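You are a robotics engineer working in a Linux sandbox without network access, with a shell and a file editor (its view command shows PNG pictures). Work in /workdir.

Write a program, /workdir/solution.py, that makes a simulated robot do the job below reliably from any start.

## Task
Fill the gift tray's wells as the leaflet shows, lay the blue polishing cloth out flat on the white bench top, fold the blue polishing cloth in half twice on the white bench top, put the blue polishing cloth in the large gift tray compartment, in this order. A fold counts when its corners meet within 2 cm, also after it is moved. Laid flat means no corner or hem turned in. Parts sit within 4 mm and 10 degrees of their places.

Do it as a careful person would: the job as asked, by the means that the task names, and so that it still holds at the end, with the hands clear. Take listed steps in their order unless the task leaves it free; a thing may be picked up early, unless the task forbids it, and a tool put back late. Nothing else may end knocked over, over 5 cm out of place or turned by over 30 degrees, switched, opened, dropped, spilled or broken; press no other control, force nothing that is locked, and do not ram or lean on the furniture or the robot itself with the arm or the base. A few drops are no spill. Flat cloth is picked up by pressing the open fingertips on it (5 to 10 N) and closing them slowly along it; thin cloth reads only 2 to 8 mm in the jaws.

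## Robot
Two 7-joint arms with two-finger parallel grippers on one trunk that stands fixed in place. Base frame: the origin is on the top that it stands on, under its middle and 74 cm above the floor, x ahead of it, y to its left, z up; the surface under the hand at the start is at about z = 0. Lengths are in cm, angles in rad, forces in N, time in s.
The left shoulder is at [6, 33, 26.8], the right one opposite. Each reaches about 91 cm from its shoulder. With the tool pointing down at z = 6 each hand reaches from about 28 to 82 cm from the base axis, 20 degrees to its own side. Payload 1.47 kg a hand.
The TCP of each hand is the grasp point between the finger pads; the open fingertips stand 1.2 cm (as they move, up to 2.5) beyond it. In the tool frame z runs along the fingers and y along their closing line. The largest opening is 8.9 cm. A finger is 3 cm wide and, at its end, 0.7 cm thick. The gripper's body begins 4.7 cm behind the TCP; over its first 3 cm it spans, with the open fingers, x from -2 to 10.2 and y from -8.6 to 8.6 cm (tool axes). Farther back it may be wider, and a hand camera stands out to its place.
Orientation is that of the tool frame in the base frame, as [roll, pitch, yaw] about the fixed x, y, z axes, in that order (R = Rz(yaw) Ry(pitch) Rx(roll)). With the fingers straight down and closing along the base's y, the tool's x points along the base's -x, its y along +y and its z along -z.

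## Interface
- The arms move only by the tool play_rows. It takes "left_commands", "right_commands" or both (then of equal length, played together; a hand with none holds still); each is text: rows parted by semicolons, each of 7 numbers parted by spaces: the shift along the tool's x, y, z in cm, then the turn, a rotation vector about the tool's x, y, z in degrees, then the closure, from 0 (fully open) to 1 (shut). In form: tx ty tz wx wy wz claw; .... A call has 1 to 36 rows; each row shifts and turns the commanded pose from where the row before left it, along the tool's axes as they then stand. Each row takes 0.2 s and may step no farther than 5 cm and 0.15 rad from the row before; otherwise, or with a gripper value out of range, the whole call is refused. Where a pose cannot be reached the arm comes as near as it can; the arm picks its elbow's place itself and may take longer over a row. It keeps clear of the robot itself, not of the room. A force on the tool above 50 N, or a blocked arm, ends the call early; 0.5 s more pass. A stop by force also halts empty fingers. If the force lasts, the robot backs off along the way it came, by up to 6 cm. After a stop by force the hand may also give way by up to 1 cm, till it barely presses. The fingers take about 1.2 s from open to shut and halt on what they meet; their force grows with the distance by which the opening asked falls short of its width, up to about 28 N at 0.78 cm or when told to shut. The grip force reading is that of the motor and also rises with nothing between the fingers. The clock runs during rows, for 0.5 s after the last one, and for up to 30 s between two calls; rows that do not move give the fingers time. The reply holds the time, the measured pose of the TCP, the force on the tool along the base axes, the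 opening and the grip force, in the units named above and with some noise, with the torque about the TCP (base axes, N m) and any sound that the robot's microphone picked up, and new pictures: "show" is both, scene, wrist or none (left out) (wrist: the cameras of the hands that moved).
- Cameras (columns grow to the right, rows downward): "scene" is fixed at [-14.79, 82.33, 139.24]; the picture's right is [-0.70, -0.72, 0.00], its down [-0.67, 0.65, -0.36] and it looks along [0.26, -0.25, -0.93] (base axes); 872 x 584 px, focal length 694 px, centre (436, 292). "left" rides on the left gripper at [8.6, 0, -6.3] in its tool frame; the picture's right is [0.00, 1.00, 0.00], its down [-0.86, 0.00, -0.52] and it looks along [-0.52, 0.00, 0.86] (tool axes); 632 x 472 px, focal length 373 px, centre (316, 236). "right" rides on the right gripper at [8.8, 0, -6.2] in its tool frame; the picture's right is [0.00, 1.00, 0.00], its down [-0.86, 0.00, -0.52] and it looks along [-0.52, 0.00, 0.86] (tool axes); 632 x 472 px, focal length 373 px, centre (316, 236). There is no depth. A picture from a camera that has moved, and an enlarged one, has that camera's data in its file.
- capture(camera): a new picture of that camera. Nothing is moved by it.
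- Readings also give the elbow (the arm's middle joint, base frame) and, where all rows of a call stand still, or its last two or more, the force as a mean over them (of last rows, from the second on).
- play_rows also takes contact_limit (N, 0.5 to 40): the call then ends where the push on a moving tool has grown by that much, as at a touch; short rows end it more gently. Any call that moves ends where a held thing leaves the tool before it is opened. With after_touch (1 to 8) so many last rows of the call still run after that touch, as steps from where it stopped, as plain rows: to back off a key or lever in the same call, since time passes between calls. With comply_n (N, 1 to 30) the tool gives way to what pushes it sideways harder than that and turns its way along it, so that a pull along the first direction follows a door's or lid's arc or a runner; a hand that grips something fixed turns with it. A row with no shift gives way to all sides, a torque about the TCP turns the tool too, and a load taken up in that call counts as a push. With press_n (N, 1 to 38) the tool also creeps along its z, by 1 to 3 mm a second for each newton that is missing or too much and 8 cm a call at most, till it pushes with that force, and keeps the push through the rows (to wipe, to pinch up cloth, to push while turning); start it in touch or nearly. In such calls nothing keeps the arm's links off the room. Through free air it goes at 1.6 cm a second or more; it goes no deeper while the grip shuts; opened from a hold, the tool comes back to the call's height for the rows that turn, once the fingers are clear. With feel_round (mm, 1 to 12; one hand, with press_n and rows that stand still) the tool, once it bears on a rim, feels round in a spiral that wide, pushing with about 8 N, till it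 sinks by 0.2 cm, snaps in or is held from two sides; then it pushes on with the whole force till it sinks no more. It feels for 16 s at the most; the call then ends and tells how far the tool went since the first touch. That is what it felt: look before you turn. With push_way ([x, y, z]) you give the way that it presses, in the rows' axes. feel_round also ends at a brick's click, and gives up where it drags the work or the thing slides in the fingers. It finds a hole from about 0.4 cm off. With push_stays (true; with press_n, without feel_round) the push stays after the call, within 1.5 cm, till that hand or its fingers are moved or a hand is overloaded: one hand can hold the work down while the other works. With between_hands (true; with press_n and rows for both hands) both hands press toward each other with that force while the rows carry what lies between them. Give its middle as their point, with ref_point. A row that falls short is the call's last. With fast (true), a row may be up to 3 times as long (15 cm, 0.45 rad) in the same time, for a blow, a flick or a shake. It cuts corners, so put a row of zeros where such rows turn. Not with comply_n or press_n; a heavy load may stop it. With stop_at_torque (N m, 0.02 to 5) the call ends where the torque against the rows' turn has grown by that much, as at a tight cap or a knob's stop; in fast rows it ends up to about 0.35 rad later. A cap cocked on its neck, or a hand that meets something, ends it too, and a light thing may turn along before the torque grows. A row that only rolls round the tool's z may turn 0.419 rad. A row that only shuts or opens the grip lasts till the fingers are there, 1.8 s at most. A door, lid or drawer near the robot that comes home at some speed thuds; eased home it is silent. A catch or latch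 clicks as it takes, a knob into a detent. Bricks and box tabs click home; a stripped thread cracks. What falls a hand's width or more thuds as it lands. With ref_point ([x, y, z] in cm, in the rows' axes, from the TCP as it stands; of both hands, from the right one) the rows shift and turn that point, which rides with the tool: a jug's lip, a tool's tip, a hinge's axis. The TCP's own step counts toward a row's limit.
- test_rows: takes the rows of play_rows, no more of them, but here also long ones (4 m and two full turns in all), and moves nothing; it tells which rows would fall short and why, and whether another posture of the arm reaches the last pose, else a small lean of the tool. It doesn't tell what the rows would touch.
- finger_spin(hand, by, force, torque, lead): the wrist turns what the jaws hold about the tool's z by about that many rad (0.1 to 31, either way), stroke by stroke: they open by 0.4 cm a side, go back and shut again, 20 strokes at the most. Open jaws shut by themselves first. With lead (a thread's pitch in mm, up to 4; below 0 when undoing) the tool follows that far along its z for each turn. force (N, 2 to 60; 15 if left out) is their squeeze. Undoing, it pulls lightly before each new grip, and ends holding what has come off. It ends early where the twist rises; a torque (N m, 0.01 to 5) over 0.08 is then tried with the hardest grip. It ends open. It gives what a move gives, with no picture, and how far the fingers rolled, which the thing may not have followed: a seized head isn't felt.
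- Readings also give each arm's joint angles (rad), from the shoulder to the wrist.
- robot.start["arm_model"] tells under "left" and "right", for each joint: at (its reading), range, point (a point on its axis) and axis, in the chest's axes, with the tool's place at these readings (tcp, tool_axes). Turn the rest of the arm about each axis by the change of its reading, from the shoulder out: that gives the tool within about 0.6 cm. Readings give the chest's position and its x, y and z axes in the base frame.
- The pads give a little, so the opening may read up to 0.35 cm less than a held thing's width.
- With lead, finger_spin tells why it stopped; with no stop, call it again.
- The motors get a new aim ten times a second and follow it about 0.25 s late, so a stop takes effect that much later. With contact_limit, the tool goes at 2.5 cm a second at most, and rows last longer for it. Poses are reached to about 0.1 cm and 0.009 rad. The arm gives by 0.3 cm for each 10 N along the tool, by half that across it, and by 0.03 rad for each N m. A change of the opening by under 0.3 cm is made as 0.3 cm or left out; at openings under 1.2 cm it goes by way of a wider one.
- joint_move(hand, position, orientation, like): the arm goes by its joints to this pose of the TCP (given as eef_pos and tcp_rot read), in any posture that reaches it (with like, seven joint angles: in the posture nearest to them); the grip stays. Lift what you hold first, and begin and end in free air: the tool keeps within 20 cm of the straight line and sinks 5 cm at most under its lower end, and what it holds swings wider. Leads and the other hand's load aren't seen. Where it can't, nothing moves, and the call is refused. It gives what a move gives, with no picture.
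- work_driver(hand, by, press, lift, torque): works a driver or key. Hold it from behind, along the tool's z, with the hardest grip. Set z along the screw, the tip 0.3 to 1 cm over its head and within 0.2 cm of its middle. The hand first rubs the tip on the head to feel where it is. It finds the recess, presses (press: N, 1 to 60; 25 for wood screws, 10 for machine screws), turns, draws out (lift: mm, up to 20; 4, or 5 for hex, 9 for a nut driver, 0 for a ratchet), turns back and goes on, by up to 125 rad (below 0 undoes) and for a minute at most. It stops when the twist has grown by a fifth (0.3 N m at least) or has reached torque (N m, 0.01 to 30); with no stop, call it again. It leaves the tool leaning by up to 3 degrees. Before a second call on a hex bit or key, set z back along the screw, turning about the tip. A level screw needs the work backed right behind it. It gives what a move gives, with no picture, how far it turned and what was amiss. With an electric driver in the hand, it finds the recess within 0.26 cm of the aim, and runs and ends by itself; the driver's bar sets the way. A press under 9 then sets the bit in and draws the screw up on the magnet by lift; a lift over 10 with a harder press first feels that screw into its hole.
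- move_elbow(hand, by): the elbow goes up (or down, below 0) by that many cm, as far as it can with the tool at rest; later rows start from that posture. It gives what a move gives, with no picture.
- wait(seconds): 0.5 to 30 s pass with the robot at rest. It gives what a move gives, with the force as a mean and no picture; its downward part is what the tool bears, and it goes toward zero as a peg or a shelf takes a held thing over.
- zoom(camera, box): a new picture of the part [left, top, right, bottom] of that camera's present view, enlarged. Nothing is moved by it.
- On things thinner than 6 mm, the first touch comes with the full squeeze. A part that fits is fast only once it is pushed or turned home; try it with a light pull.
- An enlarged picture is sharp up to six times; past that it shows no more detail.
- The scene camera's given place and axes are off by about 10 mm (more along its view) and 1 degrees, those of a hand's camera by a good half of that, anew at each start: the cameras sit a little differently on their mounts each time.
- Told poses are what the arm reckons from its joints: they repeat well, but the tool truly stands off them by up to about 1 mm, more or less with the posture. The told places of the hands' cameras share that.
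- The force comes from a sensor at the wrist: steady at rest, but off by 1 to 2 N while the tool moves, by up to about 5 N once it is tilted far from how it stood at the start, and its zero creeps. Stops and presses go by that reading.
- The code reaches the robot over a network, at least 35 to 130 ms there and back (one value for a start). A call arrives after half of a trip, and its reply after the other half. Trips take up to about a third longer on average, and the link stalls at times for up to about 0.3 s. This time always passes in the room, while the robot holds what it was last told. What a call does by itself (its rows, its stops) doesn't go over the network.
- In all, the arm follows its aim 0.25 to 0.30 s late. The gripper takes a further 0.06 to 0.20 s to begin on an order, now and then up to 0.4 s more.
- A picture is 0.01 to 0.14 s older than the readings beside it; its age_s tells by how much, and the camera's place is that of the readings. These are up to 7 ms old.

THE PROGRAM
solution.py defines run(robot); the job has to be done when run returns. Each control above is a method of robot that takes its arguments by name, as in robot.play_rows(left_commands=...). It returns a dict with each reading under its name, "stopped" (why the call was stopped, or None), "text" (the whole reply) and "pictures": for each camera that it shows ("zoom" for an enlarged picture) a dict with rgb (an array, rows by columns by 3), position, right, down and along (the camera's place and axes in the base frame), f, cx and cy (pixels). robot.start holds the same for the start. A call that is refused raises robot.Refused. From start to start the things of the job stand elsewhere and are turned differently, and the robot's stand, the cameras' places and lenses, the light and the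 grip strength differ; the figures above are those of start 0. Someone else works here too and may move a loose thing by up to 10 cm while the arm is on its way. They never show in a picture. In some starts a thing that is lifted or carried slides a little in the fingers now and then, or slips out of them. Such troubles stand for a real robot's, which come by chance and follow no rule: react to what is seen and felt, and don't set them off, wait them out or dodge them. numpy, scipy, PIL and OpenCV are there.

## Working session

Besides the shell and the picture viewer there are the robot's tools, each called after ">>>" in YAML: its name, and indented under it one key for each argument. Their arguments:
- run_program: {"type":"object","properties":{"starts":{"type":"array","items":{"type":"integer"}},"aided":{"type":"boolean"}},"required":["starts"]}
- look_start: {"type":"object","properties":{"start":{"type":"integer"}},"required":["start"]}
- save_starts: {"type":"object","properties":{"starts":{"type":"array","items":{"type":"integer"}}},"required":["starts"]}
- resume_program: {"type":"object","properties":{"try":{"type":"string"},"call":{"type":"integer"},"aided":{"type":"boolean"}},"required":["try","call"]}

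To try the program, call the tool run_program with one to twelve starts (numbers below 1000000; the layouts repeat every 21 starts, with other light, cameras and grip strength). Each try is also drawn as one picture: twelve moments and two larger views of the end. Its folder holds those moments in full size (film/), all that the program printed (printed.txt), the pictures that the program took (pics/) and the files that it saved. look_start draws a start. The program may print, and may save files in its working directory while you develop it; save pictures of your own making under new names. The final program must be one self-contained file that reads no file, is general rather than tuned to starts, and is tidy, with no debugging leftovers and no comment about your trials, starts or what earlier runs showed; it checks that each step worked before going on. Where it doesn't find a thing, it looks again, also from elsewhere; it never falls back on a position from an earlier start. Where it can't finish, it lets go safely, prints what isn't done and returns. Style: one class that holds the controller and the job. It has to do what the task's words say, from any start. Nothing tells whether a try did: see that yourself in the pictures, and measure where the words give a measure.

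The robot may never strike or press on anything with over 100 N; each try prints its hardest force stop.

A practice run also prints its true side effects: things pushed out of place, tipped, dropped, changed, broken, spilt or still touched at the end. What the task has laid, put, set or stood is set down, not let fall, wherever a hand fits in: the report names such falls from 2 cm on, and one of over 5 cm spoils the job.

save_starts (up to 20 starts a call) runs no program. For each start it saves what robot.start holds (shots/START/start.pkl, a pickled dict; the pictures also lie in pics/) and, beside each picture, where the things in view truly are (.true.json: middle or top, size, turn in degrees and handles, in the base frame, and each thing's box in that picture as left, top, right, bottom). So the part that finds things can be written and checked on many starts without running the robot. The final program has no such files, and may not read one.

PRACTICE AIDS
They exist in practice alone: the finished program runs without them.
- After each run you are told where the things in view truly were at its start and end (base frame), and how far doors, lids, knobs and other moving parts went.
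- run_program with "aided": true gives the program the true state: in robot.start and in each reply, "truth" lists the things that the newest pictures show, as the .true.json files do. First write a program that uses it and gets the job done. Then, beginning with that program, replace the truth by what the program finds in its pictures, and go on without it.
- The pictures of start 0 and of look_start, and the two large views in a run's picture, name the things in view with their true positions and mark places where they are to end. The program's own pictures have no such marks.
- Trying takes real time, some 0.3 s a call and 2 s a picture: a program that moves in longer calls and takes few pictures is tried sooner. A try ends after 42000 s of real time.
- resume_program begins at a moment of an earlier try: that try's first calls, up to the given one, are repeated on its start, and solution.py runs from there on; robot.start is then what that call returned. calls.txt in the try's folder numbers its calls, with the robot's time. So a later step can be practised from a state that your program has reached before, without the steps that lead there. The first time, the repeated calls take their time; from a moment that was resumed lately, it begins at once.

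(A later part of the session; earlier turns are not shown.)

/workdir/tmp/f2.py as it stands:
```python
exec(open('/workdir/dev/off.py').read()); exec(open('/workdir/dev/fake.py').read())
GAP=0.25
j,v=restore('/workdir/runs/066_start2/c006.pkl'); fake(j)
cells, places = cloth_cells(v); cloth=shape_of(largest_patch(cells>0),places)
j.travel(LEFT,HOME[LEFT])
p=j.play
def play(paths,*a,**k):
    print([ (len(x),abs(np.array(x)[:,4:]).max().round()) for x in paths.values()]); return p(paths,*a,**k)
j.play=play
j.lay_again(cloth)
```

```bash
cd /workdir; python3 dev/mc2.py 117; python3 dev/sw.py '117_*'; cat dev/sw.py dev/mc2.py dev/pv.py dev/fv.py
```

```text
hshs 3 s -1.3666666666666665 
 [[ 0.07 -0.77  1.2  -0.4   0.37  0.73 -0.3  -0.73  0.13  0.17  0.6   0.73]
 [-0.5  -0.3   1.13 -0.33  0.83  0.17 -0.33 -0.7   0.6   0.67  1.13  1.27]] 
 [[0.09 0.33 0.08 0.29 0.61 0.21 0.28 0.76 0.05 0.05 0.51 0.34]
 [0.54 0.36 0.42 0.5  0.19 0.21 0.41 0.37 0.   0.05 0.39 0.21]] 
 stow sd [0.46 0.05 0.34 0.31 0.78 0.33 0.52 0.39 0.05 0.   0.29 0.17]
shsh 8 s 0.50625 
 [[-0.51 -0.01  0.05  0.45  0.2   0.15  0.15 -0.5   0.1   0.25  0.59  1.07]
 [-0.64  0.16  0.45 -0.03 -0.14  0.23 -0.01 -0.11  0.61  0.72  1.02  1.58]] 
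 [[0.37 0.28 0.24 0.46 0.23 0.25 0.28 0.45 0.   0.29 0.4  0.25]
 [0.68 0.28 0.28 0.44 0.4  0.19 0.34 0.26 0.03 0.17 0.31 0.3 ]] 
 stow sd [0.51 0.2  0.38 0.32 0.29 0.2  0.22 0.24 0.03 0.15 0.13 0.1 ]
all 11 [ 0.15  0.34 -0.59  0.7  -0.  ] [2.04 1.96] [1.63 1.88] 
 [1.6 2.8 2.  3.6 2.8 1.4 2.2 1.5 2.4 2.4 2.7] 
 [2.2 2.6 2.  2.8 1.6 2.  1.7 1.7 1.8 1.9 2.1]
hshs 3 [ 0.14  0.37 -0.77  1.35  0.11] [2.63 2.51] [1.92 1.9 ] 
 [2.8 3.6 2.2] 
 [2.2 2.4 1.7]
shsh 8 [ 0.2   0.52 -0.61  0.27 -0.05] [1.81 1.76] [1.47 1.69] 
 [1.6 2.  2.8 1.4 1.5 2.4 2.4 2.7] 
 [1.7 1.8 1.7 1.8 1.5 1.8 1.7 2.1]
117_start87 shsh
   u  0.4  0.3 -0.3 -0.6 v -0.1 -0.2  0.3  0.0 z 0.4 0.5 2.3 2.7 work>pack_cloth>fold_across>steer
   u  0.2  0.1  0.0 -0.4 v -0.2 -0.2  0.3  0.2 z 0.1 0.2 0.2 0.9 rk>pack_cloth>fold_across>slip_off
   u  0.3  0.1  0.0 -0.4 v -0.2 -0.2  0.4  0.1 z 0.1 0.2 0.2 0.6 work>pack_cloth>see_folded>
   u -0.4 -0.3  0.1  0.6 v -0.5 -0.5  0.3  0.7 z 4.6 4.6 5.1 6.9 work>pack_cloth>lay_in_tray>move
   u -0.7 -0.6  0.3  0.9 v -0.5 -0.4  0.3  0.6 z 4.6 4.7 5.1 6.8 work>pack_cloth>lay_in_tray>move
   u  0.3 -0.1 -0.0 -0.2 v -0.8  0.2  0.5  0.1 z 0.6 0.7 0.9 1.2 work>pack_cloth>lay_in_tray>move
   u  0.4  0.0  0.1 -0.5 v -0.8  0.2  0.4  0.3 z 0.6 0.8 1.0 1.1 pack_cloth>lay_in_tray>pat>move
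   u  0.4  0.0  0.1 -0.6 v -0.9  0.1  0.4  0.3 z 0.6 0.7 0.7 1.1 pack_cloth>lay_in_tray>pat>move
117_start88 hshs
   u  0.7  0.0  0.4 -1.2 v  1.1  0.9 -0.5 -1.4 z 0.1 0.6 2.4 2.0 work>pack_cloth>fold_across>steer
   u  0.2 -0.4  0.9 -0.7 v  1.0  0.9 -0.6 -1.3 z 0.1 0.3 0.5 0.7 rk>pack_cloth>fold_across>slip_off
   u  0.2 -0.4  1.0 -1.0 v  1.0  1.0 -0.6 -1.5 z 0.1 0.2 0.4 0.4 work>pack_cloth>see_folded>
   u -2.4 -0.8  1.3  1.9 v  1.2 -0.0 -0.2 -1.0 z 4.7 4.9 4.1 6.1 work>pack_cloth>lay_in_tray>move
   u -1.5 -0.8  0.7  1.6 v  1.3  0.1 -0.3 -1.1 z 5.0 5.4 4.4 6.4 work>pack_cloth>lay_in_tray>move
   u  0.1  0.1  0.6 -0.8 v  0.9 -0.0  0.2 -1.0 z 0.6 0.7 1.4 1.3 work>pack_cloth>lay_in_tray>move
   u  0.1  0.2  0.7 -1.0 v  0.7  0.2  0.2 -1.1 z 0.6 0.7 1.3 1.0 pack_cloth>lay_in_tray>pat>move
117_start89 shsh
   u -0.8  0.1  0.4  0.2 v  0.3  0.8 -0.4 -0.8 z 0.1 0.9 1.2 3.2 work>pack_cloth>fold_across>steer
   u -0.9 -0.1  0.5  0.4 v  0.1  0.6  0.1 -0.7 z 0.1 0.8 0.5 1.4 rk>pack_cloth>fold_across>slip_off
   u -0.7 -0.1  0.6  0.4 v  0.2  0.5  0.0 -0.8 z 0.1 0.9 0.7 1.3 work>pack_cloth>see_folded>
   u -1.1  0.1  0.1  1.0 v  0.1 -0.2  0.1  0.1 z 4.9 3.8 4.1 5.6 work>pack_cloth>lay_in_tray>move
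   u -1.1  0.1 -0.0  1.0 v  0.2 -0.2  0.0 -0.0 z 5.7 4.6 4.8 6.3 work>pack_cloth>lay_in_tray>move
   u -0.2  0.0  0.2 -0.1 v -0.6  0.6  0.4 -0.4 z 0.6 1.2 1.2 2.1 work>pack_cloth>lay_in_tray>move
   u  0.0  0.2  0.3 -0.6 v -0.5  0.5  0.3 -0.3 z 0.6 1.4 1.4 2.2 pack_cloth>lay_in_tray>pat>move
   u  0.0  0.3  0.2 -0.6 v -0.6  0.4  0.3 -0.2 z 0.6 1.1 1.1 2.0 pack_cloth>lay_in_tray>pat>move
117_start90 hshs
   u  0.5 -0.6  0.2 -0.2 v -0.4  0.6 -0.2  0.1 z 0.1 0.4 2.5 2.4 work>pack_cloth>fold_across>steer
   u  0.1 -1.0  1.2 -0.3 v -0.4  0.8 -0.6  0.2 z 0.1 0.3 1.5 1.3 rk>pack_cloth>fold_across>slip_off
   u  0.1 -0.9  1.2 -0.3 v -0.5  0.8 -0.5  0.2 z 0.1 0.1 1.4 1.1 work>pack_cloth>see_folded>
   u -1.4 -1.1  0.4  2.1 v  0.1  0.1 -0.4  0.2 z 5.8 6.2 4.4 6.7 work>pack_cloth>lay_in_tray>move
   u -1.5 -0.9  0.4  2.0 v -0.2  0.0 -0.3  0.4 z 6.5 6.9 5.0 7.2 work>pack_cloth>lay_in_tray>move
   u -1.1 -0.8  1.6  0.2 v  1.1 -0.1 -0.8 -0.2 z 0.6 0.7 1.8 1.7 work>pack_cloth>lay_in_tray>move
   u -1.2 -0.6  1.7  0.2 v  1.1 -0.1 -0.8 -0.2 z 0.6 0.6 1.5 1.5 pack_cloth>lay_in_tray>pat>move
117_start91 shsh
   u -0.4  0.2  0.1  0.2 v  0.7  0.5 -0.2 -1.0 z 0.1 0.1 1.6 3.6 work>pack_cloth>fold_across>steer
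   u -0.9 -0.4  0.1  1.1 v  0.6  0.5  0.0 -1.1 z 0.1 0.1 1.1 1.5 rk>pack_cloth>fold_across>slip_off
   u -1.0 -0.4  0.1  1.2 v  0.6  0.5 -0.0 -1.0 z 0.1 0.1 1.1 0.8 work>pack_cloth>see_folded>
   u -3.1 -0.9  0.7  3.3 v -0.1  0.4  0.1 -0.4 z 5.1 5.0 4.9 5.9 work>pack_cloth>lay_in_tray>move
   u -3.7 -0.6  0.9  3.4 v -0.9  0.6  0.4 -0.1 z 5.4 5.2 4.9 5.8 work>pack_cloth>lay_in_tray>move
   u -0.9  0.1  0.4  0.3 v  0.5  0.3 -0.5 -0.4 z 0.6 0.6 1.7 1.7 work>pack_cloth>lay_in_tray>move
   u -1.0  0.0  0.6  0.3 v  0.3  0.3 -0.3 -0.4 z 0.6 0.6 1.3 1.3 pack_cloth>lay_in_tray>pat>move
117_start92 shsh
   u -0.1  0.0  0.2 -0.2 v  0.1  0.5 -0.7  0.2 z 0.5 0.4 1.2 3.0 work>pack_cloth>fold_across>steer
   u -0.1 -0.1  0.1  0.1 v -0.1  0.3 -0.2  0.0 z 0.1 0.1 0.1 1.6 rk>pack_cloth>fold_across>slip_off
   u -0.1 -0.1  0.3  0.1 v -0.1  0.2 -0.0 -0.0 z 0.1 0.1 0.1 1.3 work>pack_cloth>see_folded>
   u -0.5 -0.2 -0.1  0.8 v -0.6  0.2 -0.0  0.5 z 4.4 4.4 4.4 5.8 work>pack_cloth>lay_in_tray>move
   u -0.6 -0.1 -0.1  0.8 v -0.8  0.2  0.1  0.5 z 4.6 4.6 4.6 6.0 work>pack_cloth>lay_in_tray>move
   u -0.3 -0.1  0.3  0.0 v -0.2  0.4 -0.1 -0.1 z 0.7 0.7 0.7 1.9 work>pack_cloth>lay_in_tray>move
   u -0.2  0.0  0.4 -0.3 v -0.2  0.3 -0.1 -0.0 z 0.7 0.7 0.7 2.0 pack_cloth>lay_in_tray>pat>move
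117_start93 hshs
   u  0.2 -0.8  1.2 -0.6 v  0.5  0.7 -0.2 -0.9 z 0.4 0.2 1.7 2.2 work>pack_cloth>fold_across>steer
   u  0.1 -1.1  1.2 -0.2 v  0.3  0.5 -0.0 -0.7 z 0.2 0.2 0.1 0.7 rk>pack_cloth>fold_across>slip_off
   u -0.0 -1.0  1.2 -0.1 v  0.4  0.6  0.1 -1.0 z 0.2 0.2 0.1 0.5 work>pack_cloth>see_folded>
   u -1.2  0.4  0.5  0.3 v  0.0  0.5  0.5 -1.0 z 4.5 5.4 4.8 6.2 work>pack_cloth>lay_in_tray>move
   u -1.1  0.3  0.3  0.5 v -0.3  0.7  0.6 -0.9 z 4.5 5.3 4.8 6.1 work>pack_cloth>lay_in_tray>move
   u -0.3 -0.5  1.0 -0.2 v  0.8  0.6 -0.2 -1.2 z 0.6 0.7 0.6 1.4 work>pack_cloth>lay_in_tray>move
   u -0.4 -0.5  1.0 -0.2 v  0.7  0.4 -0.4 -0.8 z 0.6 0.7 0.6 1.3 pack_cloth>lay_in_tray>pat>move
117_start94 shsh
   u -0.2  0.2 -0.7  0.5 v  0.6 -0.0  0.3 -0.8 z 0.1 0.8 1.8 3.3 work>pack_cloth>fold_across>steer
   u -0.4  0.1 -0.1  0.6 v  0.4 -0.0  0.1 -0.3 z 0.1 0.2 1.2 1.4 rk>pack_cloth>fold_across>slip_off
   u -0.5 -0.1  0.0  0.5 v  0.3 -0.1  0.2 -0.3 z 0.1 0.3 1.0 1.1 work>pack_cloth>see_folded>
   u -1.3 -0.8 -0.1  2.3 v  0.2 -0.5  0.3  0.1 z 5.0 4.7 5.2 5.7 work>pack_cloth>lay_in_tray>move
   u -1.3 -0.7 -0.0  2.1 v  0.1 -0.6  0.3  0.1 z 5.0 4.8 5.3 5.7 work>pack_cloth>lay_in_tray>move
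   u -0.6  0.1  0.2  0.4 v  0.2 -0.2  0.0 -0.1 z 0.6 0.9 1.6 1.7 work>pack_cloth>lay_in_tray>move
   u -0.4  0.2  0.2 -0.1 v  0.2 -0.2 -0.1  0.2 z 0.6 1.0 1.6 1.8 pack_cloth>lay_in_tray>pat>move
117_start95 shsh
   u  0.0  0.4 -0.2 -0.2 v  0.5  0.4 -0.2 -0.8 z 0.1 0.1 1.7 3.8 work>pack_cloth>fold_across>steer
   u -0.5 -0.2 -0.2  0.8 v  0.4  0.3 -0.3 -0.5 z 0.1 0.1 1.3 1.5 rk>pack_cloth>fold_across>slip_off
   u -0.6 -0.3  0.2  0.7 v  0.3  0.2  0.1 -0.5 z 0.1 0.1 0.7 1.2 work>pack_cloth>see_folded>
   u -2.1 -1.2  0.4  2.8 v -0.0 -0.2  0.1  0.1 z 5.0 5.1 5.0 6.1 work>pack_cloth>lay_in_tray>move
   u -1.3 -0.6  0.9  0.9 v  0.3  0.2 -0.2 -0.3 z 0.6 0.6 0.9 1.9 work>pack_cloth>lay_in_tray>move
   u -1.2 -0.4  1.0  0.7 v  0.2  0.1 -0.2 -0.1 z 0.6 0.6 0.9 2.1 pack_cloth>lay_in_tray>pat>move
   u -1.3 -0.3  1.0  0.6 v  0.2  0.2 -0.3 -0.1 z 0.6 0.6 1.0 1.8 pack_cloth>lay_in_tray>pat>move
117_start97 shsh
   u -0.6  0.8 -0.3  0.0 v  0.6  0.4  0.2 -1.2 z 0.1 0.1 0.5 3.6 work>pack_cloth>fold_across>steer
   u -0.9  0.5 -0.4  0.7 v  0.3  0.1  0.7 -1.2 z 0.1 0.1 0.1 1.2 rk>pack_cloth>fold_across>slip_off
   u -0.9  0.5 -0.4  0.7 v  0.3  0.2  0.8 -1.2 z 0.1 0.1 0.1 1.0 work>pack_cloth>see_folded>
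   u -0.6  0.8 -0.1 -0.0 v  0.1 -0.1  0.6 -0.7 z 0.1 0.1 0.1 1.1 oth>lay_in_tray>take_overhang>move
   u -3.2 -0.0  0.5  2.7 v -0.8  0.4  0.7 -0.3 z 5.2 4.8 6.7 6.6 work>pack_cloth>lay_in_tray>move
   u -3.6 -0.0  0.8  2.9 v -0.6  0.5  0.7 -0.6 z 5.1 4.6 6.4 6.3 work>pack_cloth>lay_in_tray>move
   u -0.8  0.3  0.3  0.2 v -0.2  0.3  0.5 -0.6 z 0.7 0.6 0.6 1.7 work>pack_cloth>lay_in_tray>move
   u -0.8  0.5  0.3 -0.0 v -0.1  0.2  0.4 -0.5 z 0.7 0.6 0.6 1.7 pack_cloth>lay_in_tray>pat>move
   u -0.8  0.5  0.3 -0.0 v -0.2  0.2  0.5 -0.5 z 0.6 0.6 0.6 1.5 pack_cloth>lay_in_tray>pat>move
117_start98 shsh
   u -0.6  0.4 -0.3  0.4 v  0.7  0.0 -0.1 -0.6 z 0.1 0.1 1.1 3.0 work>pack_cloth>fold_across>steer
   u -0.7  0.3 -0.4  0.6 v  0.5 -0.1 -0.0 -0.3 z 0.1 0.1 1.4 1.7 rk>pack_cloth>fold_across>slip_off
   u -0.7  0.3 -0.1  0.6 v  0.3  0.1  0.0 -0.4 z 0.1 0.1 0.9 1.0 work>pack_cloth>see_folded>
   u -2.0 -0.6  0.7  1.9 v -0.1 -0.6  0.2  0.5 z 5.1 4.4 5.6 6.0 work>pack_cloth>lay_in_tray>move
   u -1.9 -0.7  0.8  1.9 v -0.2 -0.4  0.2  0.4 z 5.0 4.5 5.5 5.8 work>pack_cloth>lay_in_tray>move
   u -1.8  0.6  0.5  0.8 v  0.3  0.5 -0.4 -0.5 z 0.6 0.6 1.4 1.5 work>pack_cloth>lay_in_tray>move
   u -1.8  0.6  0.6  0.5 v  0.2  0.5 -0.4 -0.3 z 0.6 0.6 1.3 1.4 pack_cloth>lay_in_tray>pat>move
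import glob,re,sys,json,numpy as np,pickle
# stage by stage offsets (bottom..top) from fold 2 on
for f in sorted(sum([glob.glob(f'/workdir/runs/{a}/log.txt') for a in sys.argv[1:]],[])):
    L=open(f).read().split('\n'); who=''; rec=[]; order=None
    for l in L:
        if l.startswith('#'): who=l
        if l.startswith('SHORT'): order=[int(x) for x in re.findall(r'c(\d)',l)]; order=[order[i] for i in (2,1,0,3)]; rec=[]
        if l.startswith('CLOTH') and order and (rec or 'fold_across' in who):
            rec.append((who.split()[-1],np.array(json.loads(l[6:].split(' open')[0]))[order]))
    if not rec: continue
    tr=pickle.load(open(sorted(glob.glob(f[:-7]+'c*.pkl'))[-1],'rb'))['job']['tray']
    print(f.split('runs/')[-1][:-8],''.join('hs'[i%2] for i in order)); last=None
    for k,C in rec:
        a=np.radians(tr[2]) if C[0,1]>62 else 0; d=(C[:,:2]-C[:,:2].mean(0))@np.array([[np.cos(a),-np.sin(a)],[np.sin(a),np.cos(a)]])
        s='u '+' '.join('%4.1f'%x for x in d[:,0])+' v '+' '.join('%4.1f'%x for x in d[:,1])+' z '+' '.join('%.1f'%x for x in C[:,2])
        if last is None or abs(np.c_[d,C[:,2]]-last).max()>0.15: print('  ',s,k.replace('see_cloth>look_from>look','')[-34:])
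        last=np.c_[d,C[:,2]]
import numpy as np,re,subprocess,sys
from scipy.optimize import minimize
np.set_printoptions(precision=2, suppress=True, linewidth=200)
D=[];P=[];S=[];N=[]
for r in sys.argv[1:]:
    f2={l.split()[0].split('start')[1]:np.mean([float(x) for x in re.search(r'flat \[([^\]]*)',l)[1].split()]) for l in subprocess.getoutput(f"python3 dev/f2.py '{r}_*'").split('\n') if 'flat' in l}
    for l in subprocess.getoutput(f"python3 dev/fv.py '{r}_*'").split('\n'):
        x=[float(t) for t in re.findall(r'-?\d+\.\d',l)]
        if len(x)==24 and np.abs(x).max()<2.05 and l.split()[0] in f2: D.append(np.array(x).reshape(2,3,4)); P.append(l.split()[1]); S.append(f2[l.split()[0]]); N.append(int(r))
D=np.array(D);P=np.array(P);S=np.array(S);N=np.array(N)
D[N<105,:,0]+=0.35/2*np.array([1,1,-1,-1]); D[N<105,:,1]+=0.17*np.array([1,-1,-1,1])
for n in('hshs','shsh'): print(n,(P==n).sum(),'s',S[P==n].mean(),'\n',D[P==n].mean(0).reshape(2,12),'\n',D[P==n].std(0).reshape(2,12),'\n stow sd',np.diff(D[P==n],axis=1).std(0).ravel())
def G(D,S,p):
    E=D.copy(); E[:,:,1]+=p[0]/2*np.array([1,-1,-1,1])+p[3]/2*np.array([-1,-1,1,1]); E[:,:,0]+=p[2]/2*np.array([-1,-1,1,1])
    k=(p[1]*S+p[4])[:,None,None]/2*np.array([1,-1,1,-1]); E[:,:,0]+=k; E[:,:,1]-=k
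    return np.linalg.norm(E[...,None]-E[...,None,:],axis=2).max((2,3))
R=np.random.default_rng(0).normal(0,0.15,(100,5))
for name,m in (('all',P==P),('hshs',P=='hshs'),('shsh',P=='shsh')):
    r=minimize(lambda p:np.mean([G(D[m],S[m],p+e)**4 for e in R]),np.zeros(5),method='Powell')
    print(name,m.sum(),r.x.round(2),G(D[m],S[m],np.zeros(5)).mean(0),G(D[m],S[m],r.x).mean(0),'\n',G(D[m],S[m],np.zeros(5)).max(1).round(1),'\n',G(D[m],S[m],r.x).max(1).round(1))
import glob,re,sys,json,numpy as np,pickle
# pre-fold state of each corner (layer order bottom..top) and where it ends in the tray
for pat in sys.argv[1:]:
  for f in sorted(glob.glob(f'/workdir/runs/{pat}/log.txt')):
    L=open(f).read().split('\n'); who=''; rec={}; order=None; seen={}; lays=0; prev=''
    for l in L:
        if l.startswith('#'):
            who=l
        if '= hang' in l: lays+=1
        if l.startswith('CORNER'):
            w=l.split()
            if len(w)>6: seen[int(w[6][1])]=(float(w[3]),float(w[5]),float(w[8]),float(w[12]))
        if l.startswith('SHORT'): order=[int(x) for x in re.findall(r'c(\d)',l)]; order=[order[i] for i in (2,1,0,3)]; rec={}; stow=False; S=dict(seen); n=lays
        if l.startswith('CLOTH') and order:
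            C=np.array(json.loads(l[6:].split(' open')[0]))[order]
            if 'lay_in_tray' in who: stow=True
            if 'see_folded' in who: rec['tray' if stow else 'bench']=C
    if 'tray' not in rec: continue
    tr=pickle.load(open(max(glob.glob(f[:-7]+'c*.pkl'),key=lambda p:int(p.split('/c')[-1][:-4])),'rb'))['job']['tray']
    C=rec['tray']; a=np.radians(tr[2]); d=(C[:,:2]-C[:,:2].mean(0))@np.array([[np.cos(a),-np.sin(a)],[np.sin(a),np.cos(a)]])
    g=lambda C:np.linalg.norm(C[:,None]-C,axis=2).max()
    print(f.split('/')[-2].replace('start',''),'n%2d'%n,''.join('hs'[i%2] for i in order),' '.join('%4.1f/%3.1f'%S.get(i,(9,9,9,9))[2:] for i in order),'u',' '.join('%4.1f'%x for x in d[:,0]),'v',' '.join('%4.1f'%x for x in d[:,1]),'z',' '.join('%.1f'%x for x in C[:,2]),'G %.1f %.1f'%(g(rec['bench']),g(C)))
import glob,re,sys,json,numpy as np,pickle
# corner positions (layer order bottom..top) relative to their mean, in packet axes: u = away from the back, v = left of it
for f in sorted(glob.glob(f'/workdir/runs/{sys.argv[1]}/log.txt')):
    L=open(f).read().split('\n'); who=''; rec={}; order=None
    for l in L:
        if l.startswith('#'): who=l
        if l.startswith('SHORT'): order=[int(x) for x in re.findall(r'c(\d)',l)]; order=[order[i] for i in (2,1,0,3)]; rec={}; stow=False
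        if l.startswith('CLOTH') and order:
            C=np.array(json.loads(l[6:].split(' open')[0]))[order]
            if 'lay_in_tray' in who: stow=True
            if 'see_folded' in who: rec['tray' if stow else 'bench']=C
    if not rec: continue
    tr=pickle.load(open(sorted(glob.glob(f[:-7]+'c*.pkl'))[-1],'rb'))['job']['tray']
    out=[]
    for k,C in rec.items():
        a=np.radians(tr[2]) if k=='tray' else 0; d=(C[:,:2]-C[:,:2].mean(0))@np.array([[np.cos(a),-np.sin(a)],[np.sin(a),np.cos(a)]])
        out.append(k+' u '+' '.join('%4.1f'%x for x in d[:,0])+' v '+' '.join('%4.1f'%x for x in d[:,1])+' z '+' '.join('%.1f'%x for x in C[:,2]))
    print(f.split('start')[-1][:-8],''.join('hs'[i%2] for i in order),' | '.join(out))
```

```bash
cd /workdir && python3 dev/pv.py '117_*'; python3 dev/rs.py '117_*'; grep -n "RAISE\|!!" runs/117_start96/log.txt | cut -c1-220 | head -40; cat dev/fp.py dev/cs.py dev/cp.py; ls dev
```

```text
117_87 n 4 shsh  0.4/0.1  0.4/0.1  0.3/0.3  0.3/0.5 u  0.4  0.0  0.1 -0.6 v -0.9  0.1  0.4  0.3 z 0.6 0.7 0.7 1.1 G 0.9 1.6
117_88 n 5 hshs -0.1/0.1  0.4/0.4  0.2/0.5  0.6/0.8 u  0.1  0.2  0.7 -1.0 v  0.7  0.2  0.2 -1.1 z 0.6 0.7 1.3 1.0 G 2.8 2.2
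117_89 n 8 shsh  0.2/0.6  0.2/0.7  0.2/0.3  0.2/0.3 u  0.0  0.3  0.2 -0.6 v -0.6  0.4  0.3 -0.2 z 0.6 1.1 1.1 2.0 G 2.0 1.6
117_90 n 3 hshs  0.5/0.1  0.4/0.9  0.2/0.1 -0.1/0.1 u -1.2 -0.6  1.7  0.2 v  1.1 -0.1 -0.8 -0.2 z 0.6 0.6 1.5 1.5 G 2.8 3.5
117_91 n 2 shsh  0.2/0.5  0.3/0.1  0.3/0.5  0.0/0.2 u -1.0  0.0  0.6  0.3 v  0.3  0.3 -0.3 -0.4 z 0.6 0.6 1.3 1.3 G 2.7 1.8
117_92 n 9 shsh -0.1/0.1  0.2/0.3  0.3/0.9  0.4/0.6 u -0.2 -0.0  0.4 -0.3 v -0.2  0.4 -0.1 -0.0 z 0.7 0.7 0.7 1.9 G 1.3 1.4
117_93 n 3 hshs  0.2/0.1  0.2/0.1  0.5/1.0  0.6/0.7 u -0.4 -0.5  1.0 -0.2 v  0.7  0.4 -0.4 -0.8 z 0.6 0.7 0.6 1.3 G 2.2 1.7
117_94 n 2 shsh  0.5/0.5  0.5/0.4  0.6/0.1 -0.2/0.2 u -0.4  0.2  0.3 -0.1 v  0.1 -0.2 -0.1  0.2 z 0.6 0.9 1.5 1.7 G 1.5 1.2
117_95 n 2 shsh  0.3/0.2  9.0/9.0  0.7/0.1  0.0/0.7 u -1.3 -0.3  1.0  0.6 v  0.2  0.2 -0.3 -0.1 z 0.6 0.6 1.0 1.8 G 1.9 2.3
117_97 n 2 shsh  0.2/0.1  0.6/0.1  0.6/0.9  0.4/1.0 u -0.8  0.5  0.3 -0.0 v -0.2  0.2  0.5 -0.5 z 0.6 0.6 0.6 1.5 G 2.4 1.4
117_98 n 2 shsh  0.5/0.5  0.4/0.1  0.6/0.7 -0.1/0.1 u -1.8  0.6  0.7  0.5 v  0.2  0.4 -0.5 -0.2 z 0.6 0.6 1.3 1.3 G 1.7 2.7
87 | O !NR 83% hF 86% hL 87% hR 90% hR 90% FL1.2/.5 s .7/.8 fr.5/.2 !NR hL 91% hR 91% FL.6/.7 fr.1/.0 | L 97% fl.7/.4 FR.8/.9 u .6/1.2 u .9/1.3 | L 99% FL.8/.9 u .5/1.3 u .2/.2 fr.4/.0 nl.4/.3 NR.4/.0 | FOLD TRAY
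88 | O 96% FL.5/.7 fr.8/.5 | L 97% fl.3/.0 FR.1/.0 | L 82% hF !NR 87% hF 90% !NR !NR fr.0/.0 | L 95% fl.2/.3 FR.5/.2 NL.6/.6 nr.6/1.1 u .0/.0 | FOLD TRAY
89 | O 97% FL.5/.7 fr1.4/.9 s 2.7/1.1 | L 98% fl.5/.4 FR.7/1.2 u .3/.4 NL.5/.5 nr.7/1.2 u .9/.0 !NR fl.2/.3 FR.3/.4 NL.5/.3 nr.9/.0 s !NR !NR fl.2/.4 FR.2/.3 NL.5/.3 nr.9/.0 s !NR | O 84% hF 84% fl.0/.2 FR.3/.1 | L 98% FL1.0/.8 u .3/.7 fr.2/.5 nl.2/.9 NR1.9/1.6 s !NR | L 99% fl.3/.0 FR.5/.0 NL1.1/.9 u 1.4/.1 | L 99% FL1.0/1.2 u .3/.3 fr.2/.4 nl.3/.0 NR.3/.4 | FOLD TRAY
90 | O 69% | L 95% fl.3/.0 FR.5/.6 NL-.1/.0 nr.5/.0 | FOLD TRAY
91 | O miss 99% FL.9/.3 s .3/.4 fr.4/.0 nl.0/.0 NR.2/.4 | FOLD TRAY
92 | O 93% hR 94% FL.6/1.0 fr.6/.5 | L 97% fl.8/.9 u .8/.8 FR.9/1.0 u .3/.2 NL.6/.0 nr.5/.0 | FOLD TRAY !the_overhanging_cloth_ | O 38% | O !NR 65% | L 94% hF 93% fl.3/.0 FR.9/1.1 u .2/.7 NL1.8/1.0 s 1.5/.6 s 1.4/.7 | L 97% FL.4/.7 fr.2/.1 nl.4/.5 NR.1/.0 | FOLD TRAY
93 | O !stopped_in_row_14_(rig 40% | O 97% FL1.1/.3 s 1.1/.3 fr.2/.3 | L 98% fl.6/1.0 FR.3/.0 NL1.1/.7 s .6/.6 nr.2/.0 | FOLD TRAY
94 | O 95% hF 97% FL.7/.0 fr.5/.1 nl-.1/.0 NR.5/.3 | FOLD TRAY
95 | O 98% FL.8/.0 !NR nl.0/.5 NR.4/.2 | FOLD TRAY
96 | O 93% hF 96% FL.5/.3 !NR nl-.0/.0 NR.3/.1 | FOLD !the_cloth's_middle_cou FL.5/.2 fr.4/.0 nl-.1/.0 NR.3/.1 | FOLD !the_left_hand_fell_sho | L 50% | L miss 49% | O miss !the_cloth_couldn't_be_ 49% | O miss !the_cloth_couldn't_be_ 49% | O miss !the_cloth_couldn't_be_ 49% | O 96% fl-.0/.0 FR1.2/.8 u .8/.1 NL.5/.8 nr.3/.0 | FOLD !the_left_hand_fell_sho | O 92% hF 94% hR 95% FL.5/.5 fr-.0/.7 nl-.0/.3 NR.3/.6 | FOLD !the_left_hand_fell_sho
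97 | O !NR 43% | O 94% FL1.4/.7 s 1.4/1.3 u .6/.9 fr.2/.9 nl.5/1.7 u .2/.9 u .3/.9 NR.2/.0 | FOLD TRAY
98 | O !NR 97% FL1.1/.4 s .5/.5 fr.5/.7 nl.0/.0 NR.5/.2 | FOLD TRAY
236:    !! RAISE no room for the left hand finish_off>sharpen>__enter__>hand_at>best_way
279:    !! RAISE the cloth's middle couldn't be pinched into a single pleat run>work>pack_cloth><lambda>>fold_lengthwise
359:    !! right hand OOR: row 11 (row 11: the arm would meet the other arm; short by 0.6 cm and 0.0 rad)
360:    !! RAISE the left hand fell short of its goal pack_cloth><lambda>>fold_lengthwise>slip_off>follow
439:    !! RAISE the cloth couldn't be pinched work>pack_cloth>spread_cloth>open_out>draw_out
457:    !! RAISE the cloth couldn't be pinched work>pack_cloth>spread_cloth>open_out>draw_out
476:    !! RAISE the cloth couldn't be pinched work>pack_cloth>spread_cloth>open_out>draw_out
628:    !! right hand OOR: row 10 (row 10: the arm would meet the other arm; short by 0.7 cm and 0.0 rad)
629:    !! RAISE the left hand fell short of its goal pack_cloth><lambda>>fold_lengthwise>slip_off>follow
805:    !! right hand OOR: row 11 (row 11: the arm would meet the other arm; short by 0.7 cm and 0.0 rad)
806:    !! RAISE the left hand fell short of its goal pack_cloth><lambda>>fold_lengthwise>slip_off>follow
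exec(open('/workdir/dev/off.py').read())
# pictures after the last spread: RUN_start regex cols width
import re
ims=[]
for d in sorted(glob.glob(f'/workdir/runs/{sys.argv[1]}')):
  for f in sorted(glob.glob(d+'/c*.pkl'),key=lambda f:int(f.split('/c')[-1][:-4])):
    w=pickle.load(open(f,'rb'))['who']
    if re.search(sys.argv[2],w):
        im=load(f)['rgb'][...,::-1].copy(); cv2.putText(im,d.split('start')[-1]+' '+f.split('/')[-1][:-4],(5,30),0,1,(0,0,255),2); ims.append(im)
montage(ims,int(sys.argv[3]),int(sys.argv[4]),'/workdir/tmp/a.png')
exec(open('/workdir/dev/off.py').read())
# close views of corners: RUN start:index,...   (index of CORNER line)
ims=[]
for a in sys.argv[2:]:
    s,ix=a.split(':'); d=f'/workdir/runs/{sys.argv[1]}_start{s}/'; caps=[]; rec=[]
    for l in open(d+'log.txt'):
        if ' cap ' in l: caps.append(int(l.split()[0][1:]))
        if l.startswith('CORNER'): rec.append((caps[-2:],l.split()))
    for i in ix.split(','):
        cs,w=rec[int(i)]
        for c in cs:
            j,v=restore(d+f'c{c:03d}.pkl'); C=np.array([t for t in v.truth if 'polishing' in t['name']][0]['own_corners'])[int(w[6][1])]
            q=to_pixels(v,C); im=cv2.resize(cv2.getRectSubPix(v.rgb[...,::-1].copy(),(220,220),tuple(q-[0,20])),(330,330),interpolation=cv2.INTER_CUBIC)
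            im=(255*(im/im.max())**0.8).astype(np.uint8); cv2.circle(im,(165,195),2,(0,0,255),-1)
            cv2.putText(im,f'{s}#{c} {w[6]} {w[8]},{w[12]}',(3,18),0,0.6,(0,0,255),2); ims.append(im)
montage(ims,4,330,'/workdir/tmp/a.png')
import sys
exec(open('/workdir/dev/cv.py').read().split("if __name__")[0])
# ortho views: RUN cols width start:call,call ...
ims=[]
for a in sys.argv[4:]:
    s,cs=a.split(':')
    for c in cs.split(','):
        f=[f for f in sorted(glob.glob(f'/workdir/runs/{sys.argv[1]}_start{s}/c*.pkl')) if int(f.split('/c')[-1][:-4])<=int(c)][-1]
        im=ortho(f,(10,60,0,50),6); T=[t for t in pickle.load(open(f,'rb'))['truth'] or [] if 'polishing' in t['name']]
        if T: cv2.putText(im,'z '+' '.join(k+'%.1f'%q[2] for k,q in zip('rgmy',T[0]['own_corners'])),(3,294),0,0.55,(0,0,255),2)
        ims.append(im)
montage(ims,int(sys.argv[2]),int(sys.argv[3]),'/workdir/tmp/a.png')
ba.py
base.py
bs.py
bw.py
cc.py
cf.py
chk.py
ck.py
cp.py
cr.py
crop.py
cs.py
cv.py
cw.py
cx.py
dbg.py
e1.py
e10.py
e11.py
e12.py
e13.py
e14.py
e15.py
e16.py
e17.py
e18.py
e19.py
e2.py
e20.py
e21.py
e22.py
e23.py
e24.py
e25.py
e26.py
e27.py
e28.py
e29.py
e3.py
e30.py
e31.py
e32.py
e33.py
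e34.py
e35.py
e36.py
e37.py
e38.py
e39.py
e4.py
e40.py
e41.py
e42.py
e43.py
e44.py
e45.py
e46.py
e47.py
e48.py
e49.py
e49r.py
e5.py
e6.py
e7.py
e8.py
e9.py
ed.py
f1.py
f2.py
fake.py
fallen.py
fg.py
fp.py
fq.py
fs.py
fv.py
geo.py
hz.py
ir.py
mc.py
mc2.py
o.py
off.py
ps.py
pv.py
raw.py
rb.py
reg.py
rs.py
sh.py
sk.py
sl.py
slips.py
st.py
state.py
su.py
sw.py
sx.py
tp.py
uc.py
```

```bash
cd /workdir && sed -n '340,362p;425,440p;620,630p' runs/117_start96/log.txt | cut -c1-250; grep -n -B14 "overhanging" runs/117_start92/log.txt | cut -c1-230;  grep -n "stopped in row 14" runs/117_start93/log.txt | cut -c1-300; python3 dev/fp.py '117_start9[058]' 'lay_in_tray>move|pack_cloth>see_folded' 6 320
```

```text
#335 [822s t=621] touch_down>travel>move r [  33.38   15.29    7.02 -110.5    -0.17   -0.18] z=7.02 F=[ 0.1  0.7 -0.5] M=[-12.   2.  -1.] w=3.93,g=0.0 q3,7=0.2,-0.1
#336 [824s t=624] pack_cloth>fold_lengthwise>touch_down l [  40.11   32.86    3.29 -110.73    0.15    0.13] z=3.29 F=[0.4 0.1 0. ] M=[-1.  6.  1.] w=3.96,g=0.0 q3,7=0.8,1.2
#336 [824s t=624] pack_cloth>fold_lengthwise>touch_down r [  33.49   15.13    3.36 -110.5     0.29    0.2 ] z=3.36 F=[ 0.   0.8 -0.4] M=[-13.   2.  -2.] w=3.93,g=0.0 q3,7=0.2,-0.1
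#337 [827s t=626] pack_cloth>fold_lengthwise>touch_down l [  40.19   33.01    2.58 -110.21    0.2    -0.38] z=2.58 F=[0.5 0.  0.9] M=[-1.  4.  2.] w=3.96,g=0.2 q3,7=0.7,1.3
#337 [827s t=626] pack_cloth>fold_lengthwise>touch_down r [  33.53   15.14    2.56 -110.5    -0.07   -0.28] z=2.56 F=[0.3 0.7 0.3] M=[-13.   2.  -1.] w=3.93,g=0.4 q3,7=0.2,-0.1
#338 [873s t=641] pack_cloth>fold_lengthwise>pinch l [  40.35   32.97    2.62 -110.39   -0.33   -0.3 ] z=2.62 F=[-1.6 -0.3  9.1] M=[-1.  7.  1.] w=0.21,g=27.6 q3,7=0.7,1.3
#338 [873s t=641] pack_cloth>fold_lengthwise>pinch r [  33.55   15.38    2.6  -110.21   -0.37   -0.41] z=2.6 F=[-0.2  0.6  7. ] M=[-21.   8.  -3.] w=0.21,g=3.8 q3,7=0.2,-0.1
#339 [883s t=643] fold_lengthwise>steer l [  41.92   32.36   12.25 -116.02   -3.51    7.08] z=12.25 F=[ 0.1 -0.5  0.2] M=[7. 2. 2.] w=0.21,g=28.0 q3,7=0.7,0.7
#339 [883s t=643] fold_lengthwise>steer r [  34.38   14.33   11.95 -113.99   -1.76   -4.04] z=11.95 F=[-0.1  0.5 -0.4] M=[-8.  0. -3.] w=0.21,g=3.8 q3,7=0.2,-0.1
#340 cap left pack_cloth>fold_lengthwise>steer
#341 cap right pack_cloth>fold_lengthwise>steer
CLOTH [[38.1, 7.5, 0.1], [26.8, 13.5, 0.3], [38.4, 39.8, 0.1], [49.2, 33.7, 0.4]] open 0.46 top 11.3
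#342 [907s t=649] fold_lengthwise>steer l [  29.6    38.52    3.43 -114.32  -11.2    23.55] z=3.43 F=[-0.3 -1.2  0.2] M=[13.  0.  3.] w=0.21,g=27.5 q3,7=0.2,-0.1
#342 [907s t=649] fold_lengthwise>steer r [  21.44   19.86    3.56 -114.29  -25.31   -7.64] z=3.56 F=[-0.3 -0.6  1.1] M=[7. 3. 2.] w=0.21,g=3.7 q3,7=0.0,1.0
#343 cap left pack_cloth>fold_lengthwise>steer
#344 cap right pack_cloth>fold_lengthwise>steer
CLOTH [[32.0, 10.6, 0.1], [32.5, 11.2, 0.1], [43.7, 37.4, 0.1], [43.4, 35.8, 0.4]] open 0.47 top 3.2
#345 [920s t=652] fold_lengthwise>slip_off l [  27.17   39.74    5.98 -114.2   -11.25   23.53] z=5.98 F=[ 0.2 -0.6 -0.1] M=[7. 2. 1.] w=1.8,g=0.1 q3,7=0.2,-0.1
#345 [920s t=652] fold_lengthwise>slip_off r [  19.07   20.8     5.52 -114.26  -25.22   -7.56] z=5.52 F=[-0.3 -0.8  1. ] M=[7. 5. 2.] w=1.8,g=0.1 q3,7=0.1,1.0
    !! right hand OOR: row 11 (row 11: the arm would meet the other arm; short by 0.6 cm and 0.0 rad)
    !! RAISE the left hand fell short of its goal pack_cloth><lambda>>fold_lengthwise>slip_off>follow
#346 [922s t=655] go_home>travel>move r [  26.95   -4.03   25.9  -119.9    -0.04   -0.24] z=25.9 F=[ 0.1  0.6 -0.6] M=[-12.   2.  -3.] w=1.8,g=0.1 q3,7=-0.1,-0.1
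#347 [923s t=657] go_home>travel>move l [  31.99   58.03   23.98 -135.19   -0.02    0.27] z=23.98 F=[ 0.2 -0.5  0.2] M=[7. 2. 2.] w=1.8,g=0.0 q3,7=0.2,-0.1
#389 cap left work>pack_cloth>spread_cloth>see_cloth>look_from>look
CLOTH [[31.4, 10.3, 0.1], [30.2, 13.0, 0.1], [40.7, 37.9, 0.1], [44.9, 33.7, 0.1]] open 0.49 top 1.6
#390 [1127s t=764] go_home>travel>move l [  32.02   57.93   24.15 -135.02    0.15   -0.15] z=24.15 F=[-0.3  0.   0.1] M=[-2. -5.  2.] w=8.85,g=0.1 q3,7=0.0,0.0
#391 [1129s t=765] draw_out>travel>move r [  29.89  -30.07   24.16 -150.09   -0.19   -0.01] z=24.16 F=[ 0.1  0.7 -0.6] M=[-13.   2.  -2.] w=6.48,g=0.0 q3,7=-0.3,-0.1
#392 [1131s t=768] touch_down>travel>move l [  41.05   36.63    9.91 -155.48   -0.26    0.3 ] z=9.91 F=[0.3 0.  0.5] M=[-1.  3.  1.] w=4.65,g=0.1 q3,7=0.4,0.2
#393 [1135s t=772] draw_out>bite>touch_down l [  41.09   36.45    3.22 -155.48    0.24   -0.12] z=3.22 F=[0.1 0.  0.2] M=[-1.  0.  2.] w=4.65,g=0.0 q3,7=0.4,0.4
#394 [1139s t=774] draw_out>bite>touch_down l [  41.06   36.6     2.6  -155.42   -0.25   -0.14] z=2.6 F=[0.2 0.1 1.2] M=[-3. -5.  2.] w=4.65,g=0.2 q3,7=0.4,0.4
#395 [1148s t=778] draw_out>bite>pinch l [  42.21   34.57    2.68 -155.02   -0.35   -0.19] z=2.68 F=[-0.9  1.6  9.6] M=[3. 3. 3.] w=0.03,g=0.0 q3,7=0.4,0.5
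#396 [1154s t=780] draw_out>bite>lay_edge l [  42.23   34.56    2.7  -155.08   -0.35   -0.19] z=2.7 F=[0.  0.1 0.9] M=[-2.  1.  1.] w=4.05,g=0.1 q3,7=0.4,0.5
#397 [1159s t=783] bite>lay_edge>steer l [  42.7    33.11    4.03 -155.13    0.14   -0.16] z=4.03 F=[-0.3  0.   0.1] M=[-1. -6.  1.] w=4.05,g=0.0 q3,7=0.5,0.5
#398 [1165s t=786] bite>lay_edge>stroke l [  43.03   32.92    3.28 -155.6     3.08   -6.38] z=3.28 F=[0.1 0.1 0.2] M=[-3.  0.  2.] w=1.32,g=0.1 q3,7=0.4,0.7
#399 [1178s t=791] bite>lay_edge>stroke l [  41.81   35.52    2.34 -155.19    0.66   -1.44] z=2.34 F=[ 0.5 -0.9  2.9] M=[-6. -8.  3.] w=6.57,g=1.5 q3,7=0.4,0.5
#400 [1181s t=793] lay_edge>lift_off>steer l [  41.49   36.02    6.75 -155.25   -6.36   14.77] z=6.75 F=[0.2 0.3 0.6] M=[-7.  1. -1.] w=6.51,g=0.1 q3,7=0.4,-0.3
   = bite False 
    !! RAISE the cloth couldn't be pinched work>pack_cloth>spread_cloth>open_out>draw_out
#401 [1182s t=795] go_home>travel>move r [  26.95   -3.91   26.04 -119.9    -0.09   -0.08] z=26.04 F=[-0.1  0.8 -0.5] M=[-12.   1.  -3.] w=6.48,g=0.0 q3,7=0.0,-0.1
CLOTH [[50.1, 33.3, 0.1], [42.1, 35.3, 0.4], [26.6, 13.2, 0.1], [37.1, 10.2, 0.1]] open 0.38 top 10.9
#551 [1861s t=1164] fold_lengthwise>steer l [  29.54   38.49    3.51 -113.78  -11.16   23.12] z=3.51 F=[-0.7 -2.3  0.5] M=[ 2.  7. -2.] w=0.21,g=28.6 q3,7=0.1,-0.1
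#551 [1861s t=1164] fold_lengthwise>steer r [  21.27   19.75    3.49 -114.02  -24.98   -7.44] z=3.49 F=[0.1 1.1 0.6] M=[ 17. -10.   5.] w=0.21,g=3.0 q3,7=-0.1,0.9
#552 cap left pack_cloth>fold_lengthwise>steer
#553 cap right pack_cloth>fold_lengthwise>steer
CLOTH [[42.6, 37.4, 0.1], [40.3, 35.6, 0.1], [31.6, 13.8, 0.1], [31.7, 12.1, 0.4]] open 0.42 top 2.8
#554 [1872s t=1169] fold_lengthwise>slip_off l [  27.23   39.51    5.45 -113.59  -11.33   23.13] z=5.45 F=[ 0.2 -0.4  0.7] M=[8. 4. 1.] w=1.8,g=0.1 q3,7=0.1,-0.1
#554 [1872s t=1169] fold_lengthwise>slip_off r [  19.08   20.6     4.59 -114.02  -24.98   -7.44] z=4.59 F=[-0.8 -1.1  0. ] M=[15. -9.  5.] w=1.8,g=0.1 q3,7=-0.1,0.9
    !! right hand OOR: row 10 (row 10: the arm would meet the other arm; short by 0.7 cm and 0.0 rad)
    !! RAISE the left hand fell short of its goal pack_cloth><lambda>>fold_lengthwise>slip_off>follow
#555 [1874s t=1171] stand_back>lift_off>steer r [  19.23   19.82    7.21 -114.    -20.26  -24.73] z=7.21 F=[-1.8 -1.4  0. ] M=[ 15. -22.  -6.] w=1.8,g=0.0 q3,7=-0.3,1.3
468-#442 [1251s t=880] work>pack_cloth>lay_in_tray>take_overhang l [ -7.55  50.4    0.7  -90.4  -78.01   0.23] z=0.7 F=[-0.7 -0.1  0.5] M=[-5.  2. -4.] w=6.0,g=0.0 q3,7=-2.3,-0.8
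469-#443 [1259s t=883] pack_cloth>lay_in_tray>take_overhang>grip l [ -7.71  50.42   0.66 -90.13 -77.9   -0.07] z=0.66 F=[-3.1 -0.4  0.1] M=[-2.  5. -5.] w=0.91,g=24.3 q3,7=-2.3,-0.8
470-#444 [1263s t=884] pack_cloth>lay_in_tray>take_overhang>grip l [ -7.71  50.42   0.66 -90.13 -77.9   -0.07] z=0.66 F=[-3.2 -0.4  0.1] M=[-2.  5. -6.] w=0.91,g=24.1 q3,7=-2.3,-0.8
471-#445 [1267s t=886] pack_cloth>lay_in_tray>take_overhang>grip l [ -7.56  50.39   0.65 -89.99 -77.78  -0.02] z=0.65 F=[-0.7  0.1  0.1] M=[-4. -4. -4.] w=6.0,g=0.1 q3,7=-2.3,-0.8
472-#446 [1268s t=887] lay_in_tray>take_overhang>move l [-14.38  52.16   1.47 -90.02 -78.07  -0.13] z=1.47 F=[-0.5  0.   0.1] M=[-6. -1. -3.] w=6.0,g=0.1 q3,7=-2.3,-0.8
473-#447 cap left pack_cloth>lay_in_tray>take_overhang>move
474-CLOTH [[6.3, 57.0, 0.1], [5.0, 57.2, 0.3], [7.0, 56.8, 0.1], [5.5, 57.4, 0.1]] open 0.25 top 1.6
475-#448 [1270s t=891] work>pack_cloth>lay_in_tray>take_overhang l [ -7.51  52.14  -0.33 -90.02 -78.19  -0.13] z=-0.33 F=[-0.6  0.1  0.1] M=[-5. -3. -4.] w=6.0,g=0.2 q3,7=-2.3,-0.8
476-#449 [1279s t=894] pack_cloth>lay_in_tray>take_overhang>grip l [ -7.69  52.17   0.1  -89.94 -78.41   0.  ] z=0.1 F=[-3.8 -0.2 12.9] M=[ -9. -19.   4.] w=1.18,g=28.0 q3,7=-2.3,-0.8
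477-#450 [1284s t=895] pack_cloth>lay_in_tray>take_overhang>grip l [ -7.69  52.17   0.1  -90.06 -78.47   0.16] z=0.1 F=[-3.9 -0.2 13.2] M=[ -7. -20.   0.] w=1.18,g=28.3 q3,7=-2.3,-0.8
478-#451 [1293s t=898] pack_cloth>lay_in_tray>take_overhang>grip l [ -7.71  52.17   0.2  -90.01 -78.93   0.17] z=0.2 F=[-0.7  0.   0.3] M=[-5.  2. -3.] w=6.04,g=0.1 q3,7=-2.3,-0.8
479-#452 [1294s t=900] lay_in_tray>take_overhang>move l [-13.76  52.53   8.83 -89.89 -59.11   0.09] z=8.83 F=[-0.6  0.2  0.2] M=[-6. -4. -5.] w=6.04,g=0.0 q3,7=-2.0,-0.8
480-#453 cap left pack_cloth>lay_in_tray>take_overhang>move
481-CLOTH [[6.1, 57.1, 0.1], [4.7, 57.3, 0.3], [6.6, 56.9, 0.1], [5.2, 57.5, 0.1]] open 0.24 top 1.7
482:    !! RAISE the overhanging cloth couldn't be gripped run>work>pack_cloth>lay_in_tray>take_overhang
187:    !! stopped in row 14 (right hand): the held thing left the tool; the commanded pose is now the measured one
188:    !! RAISE stopped in row 14 (right hand): the held thing left the tool; the commanded pose is now the measured one open_out>hang>steer>follow
```

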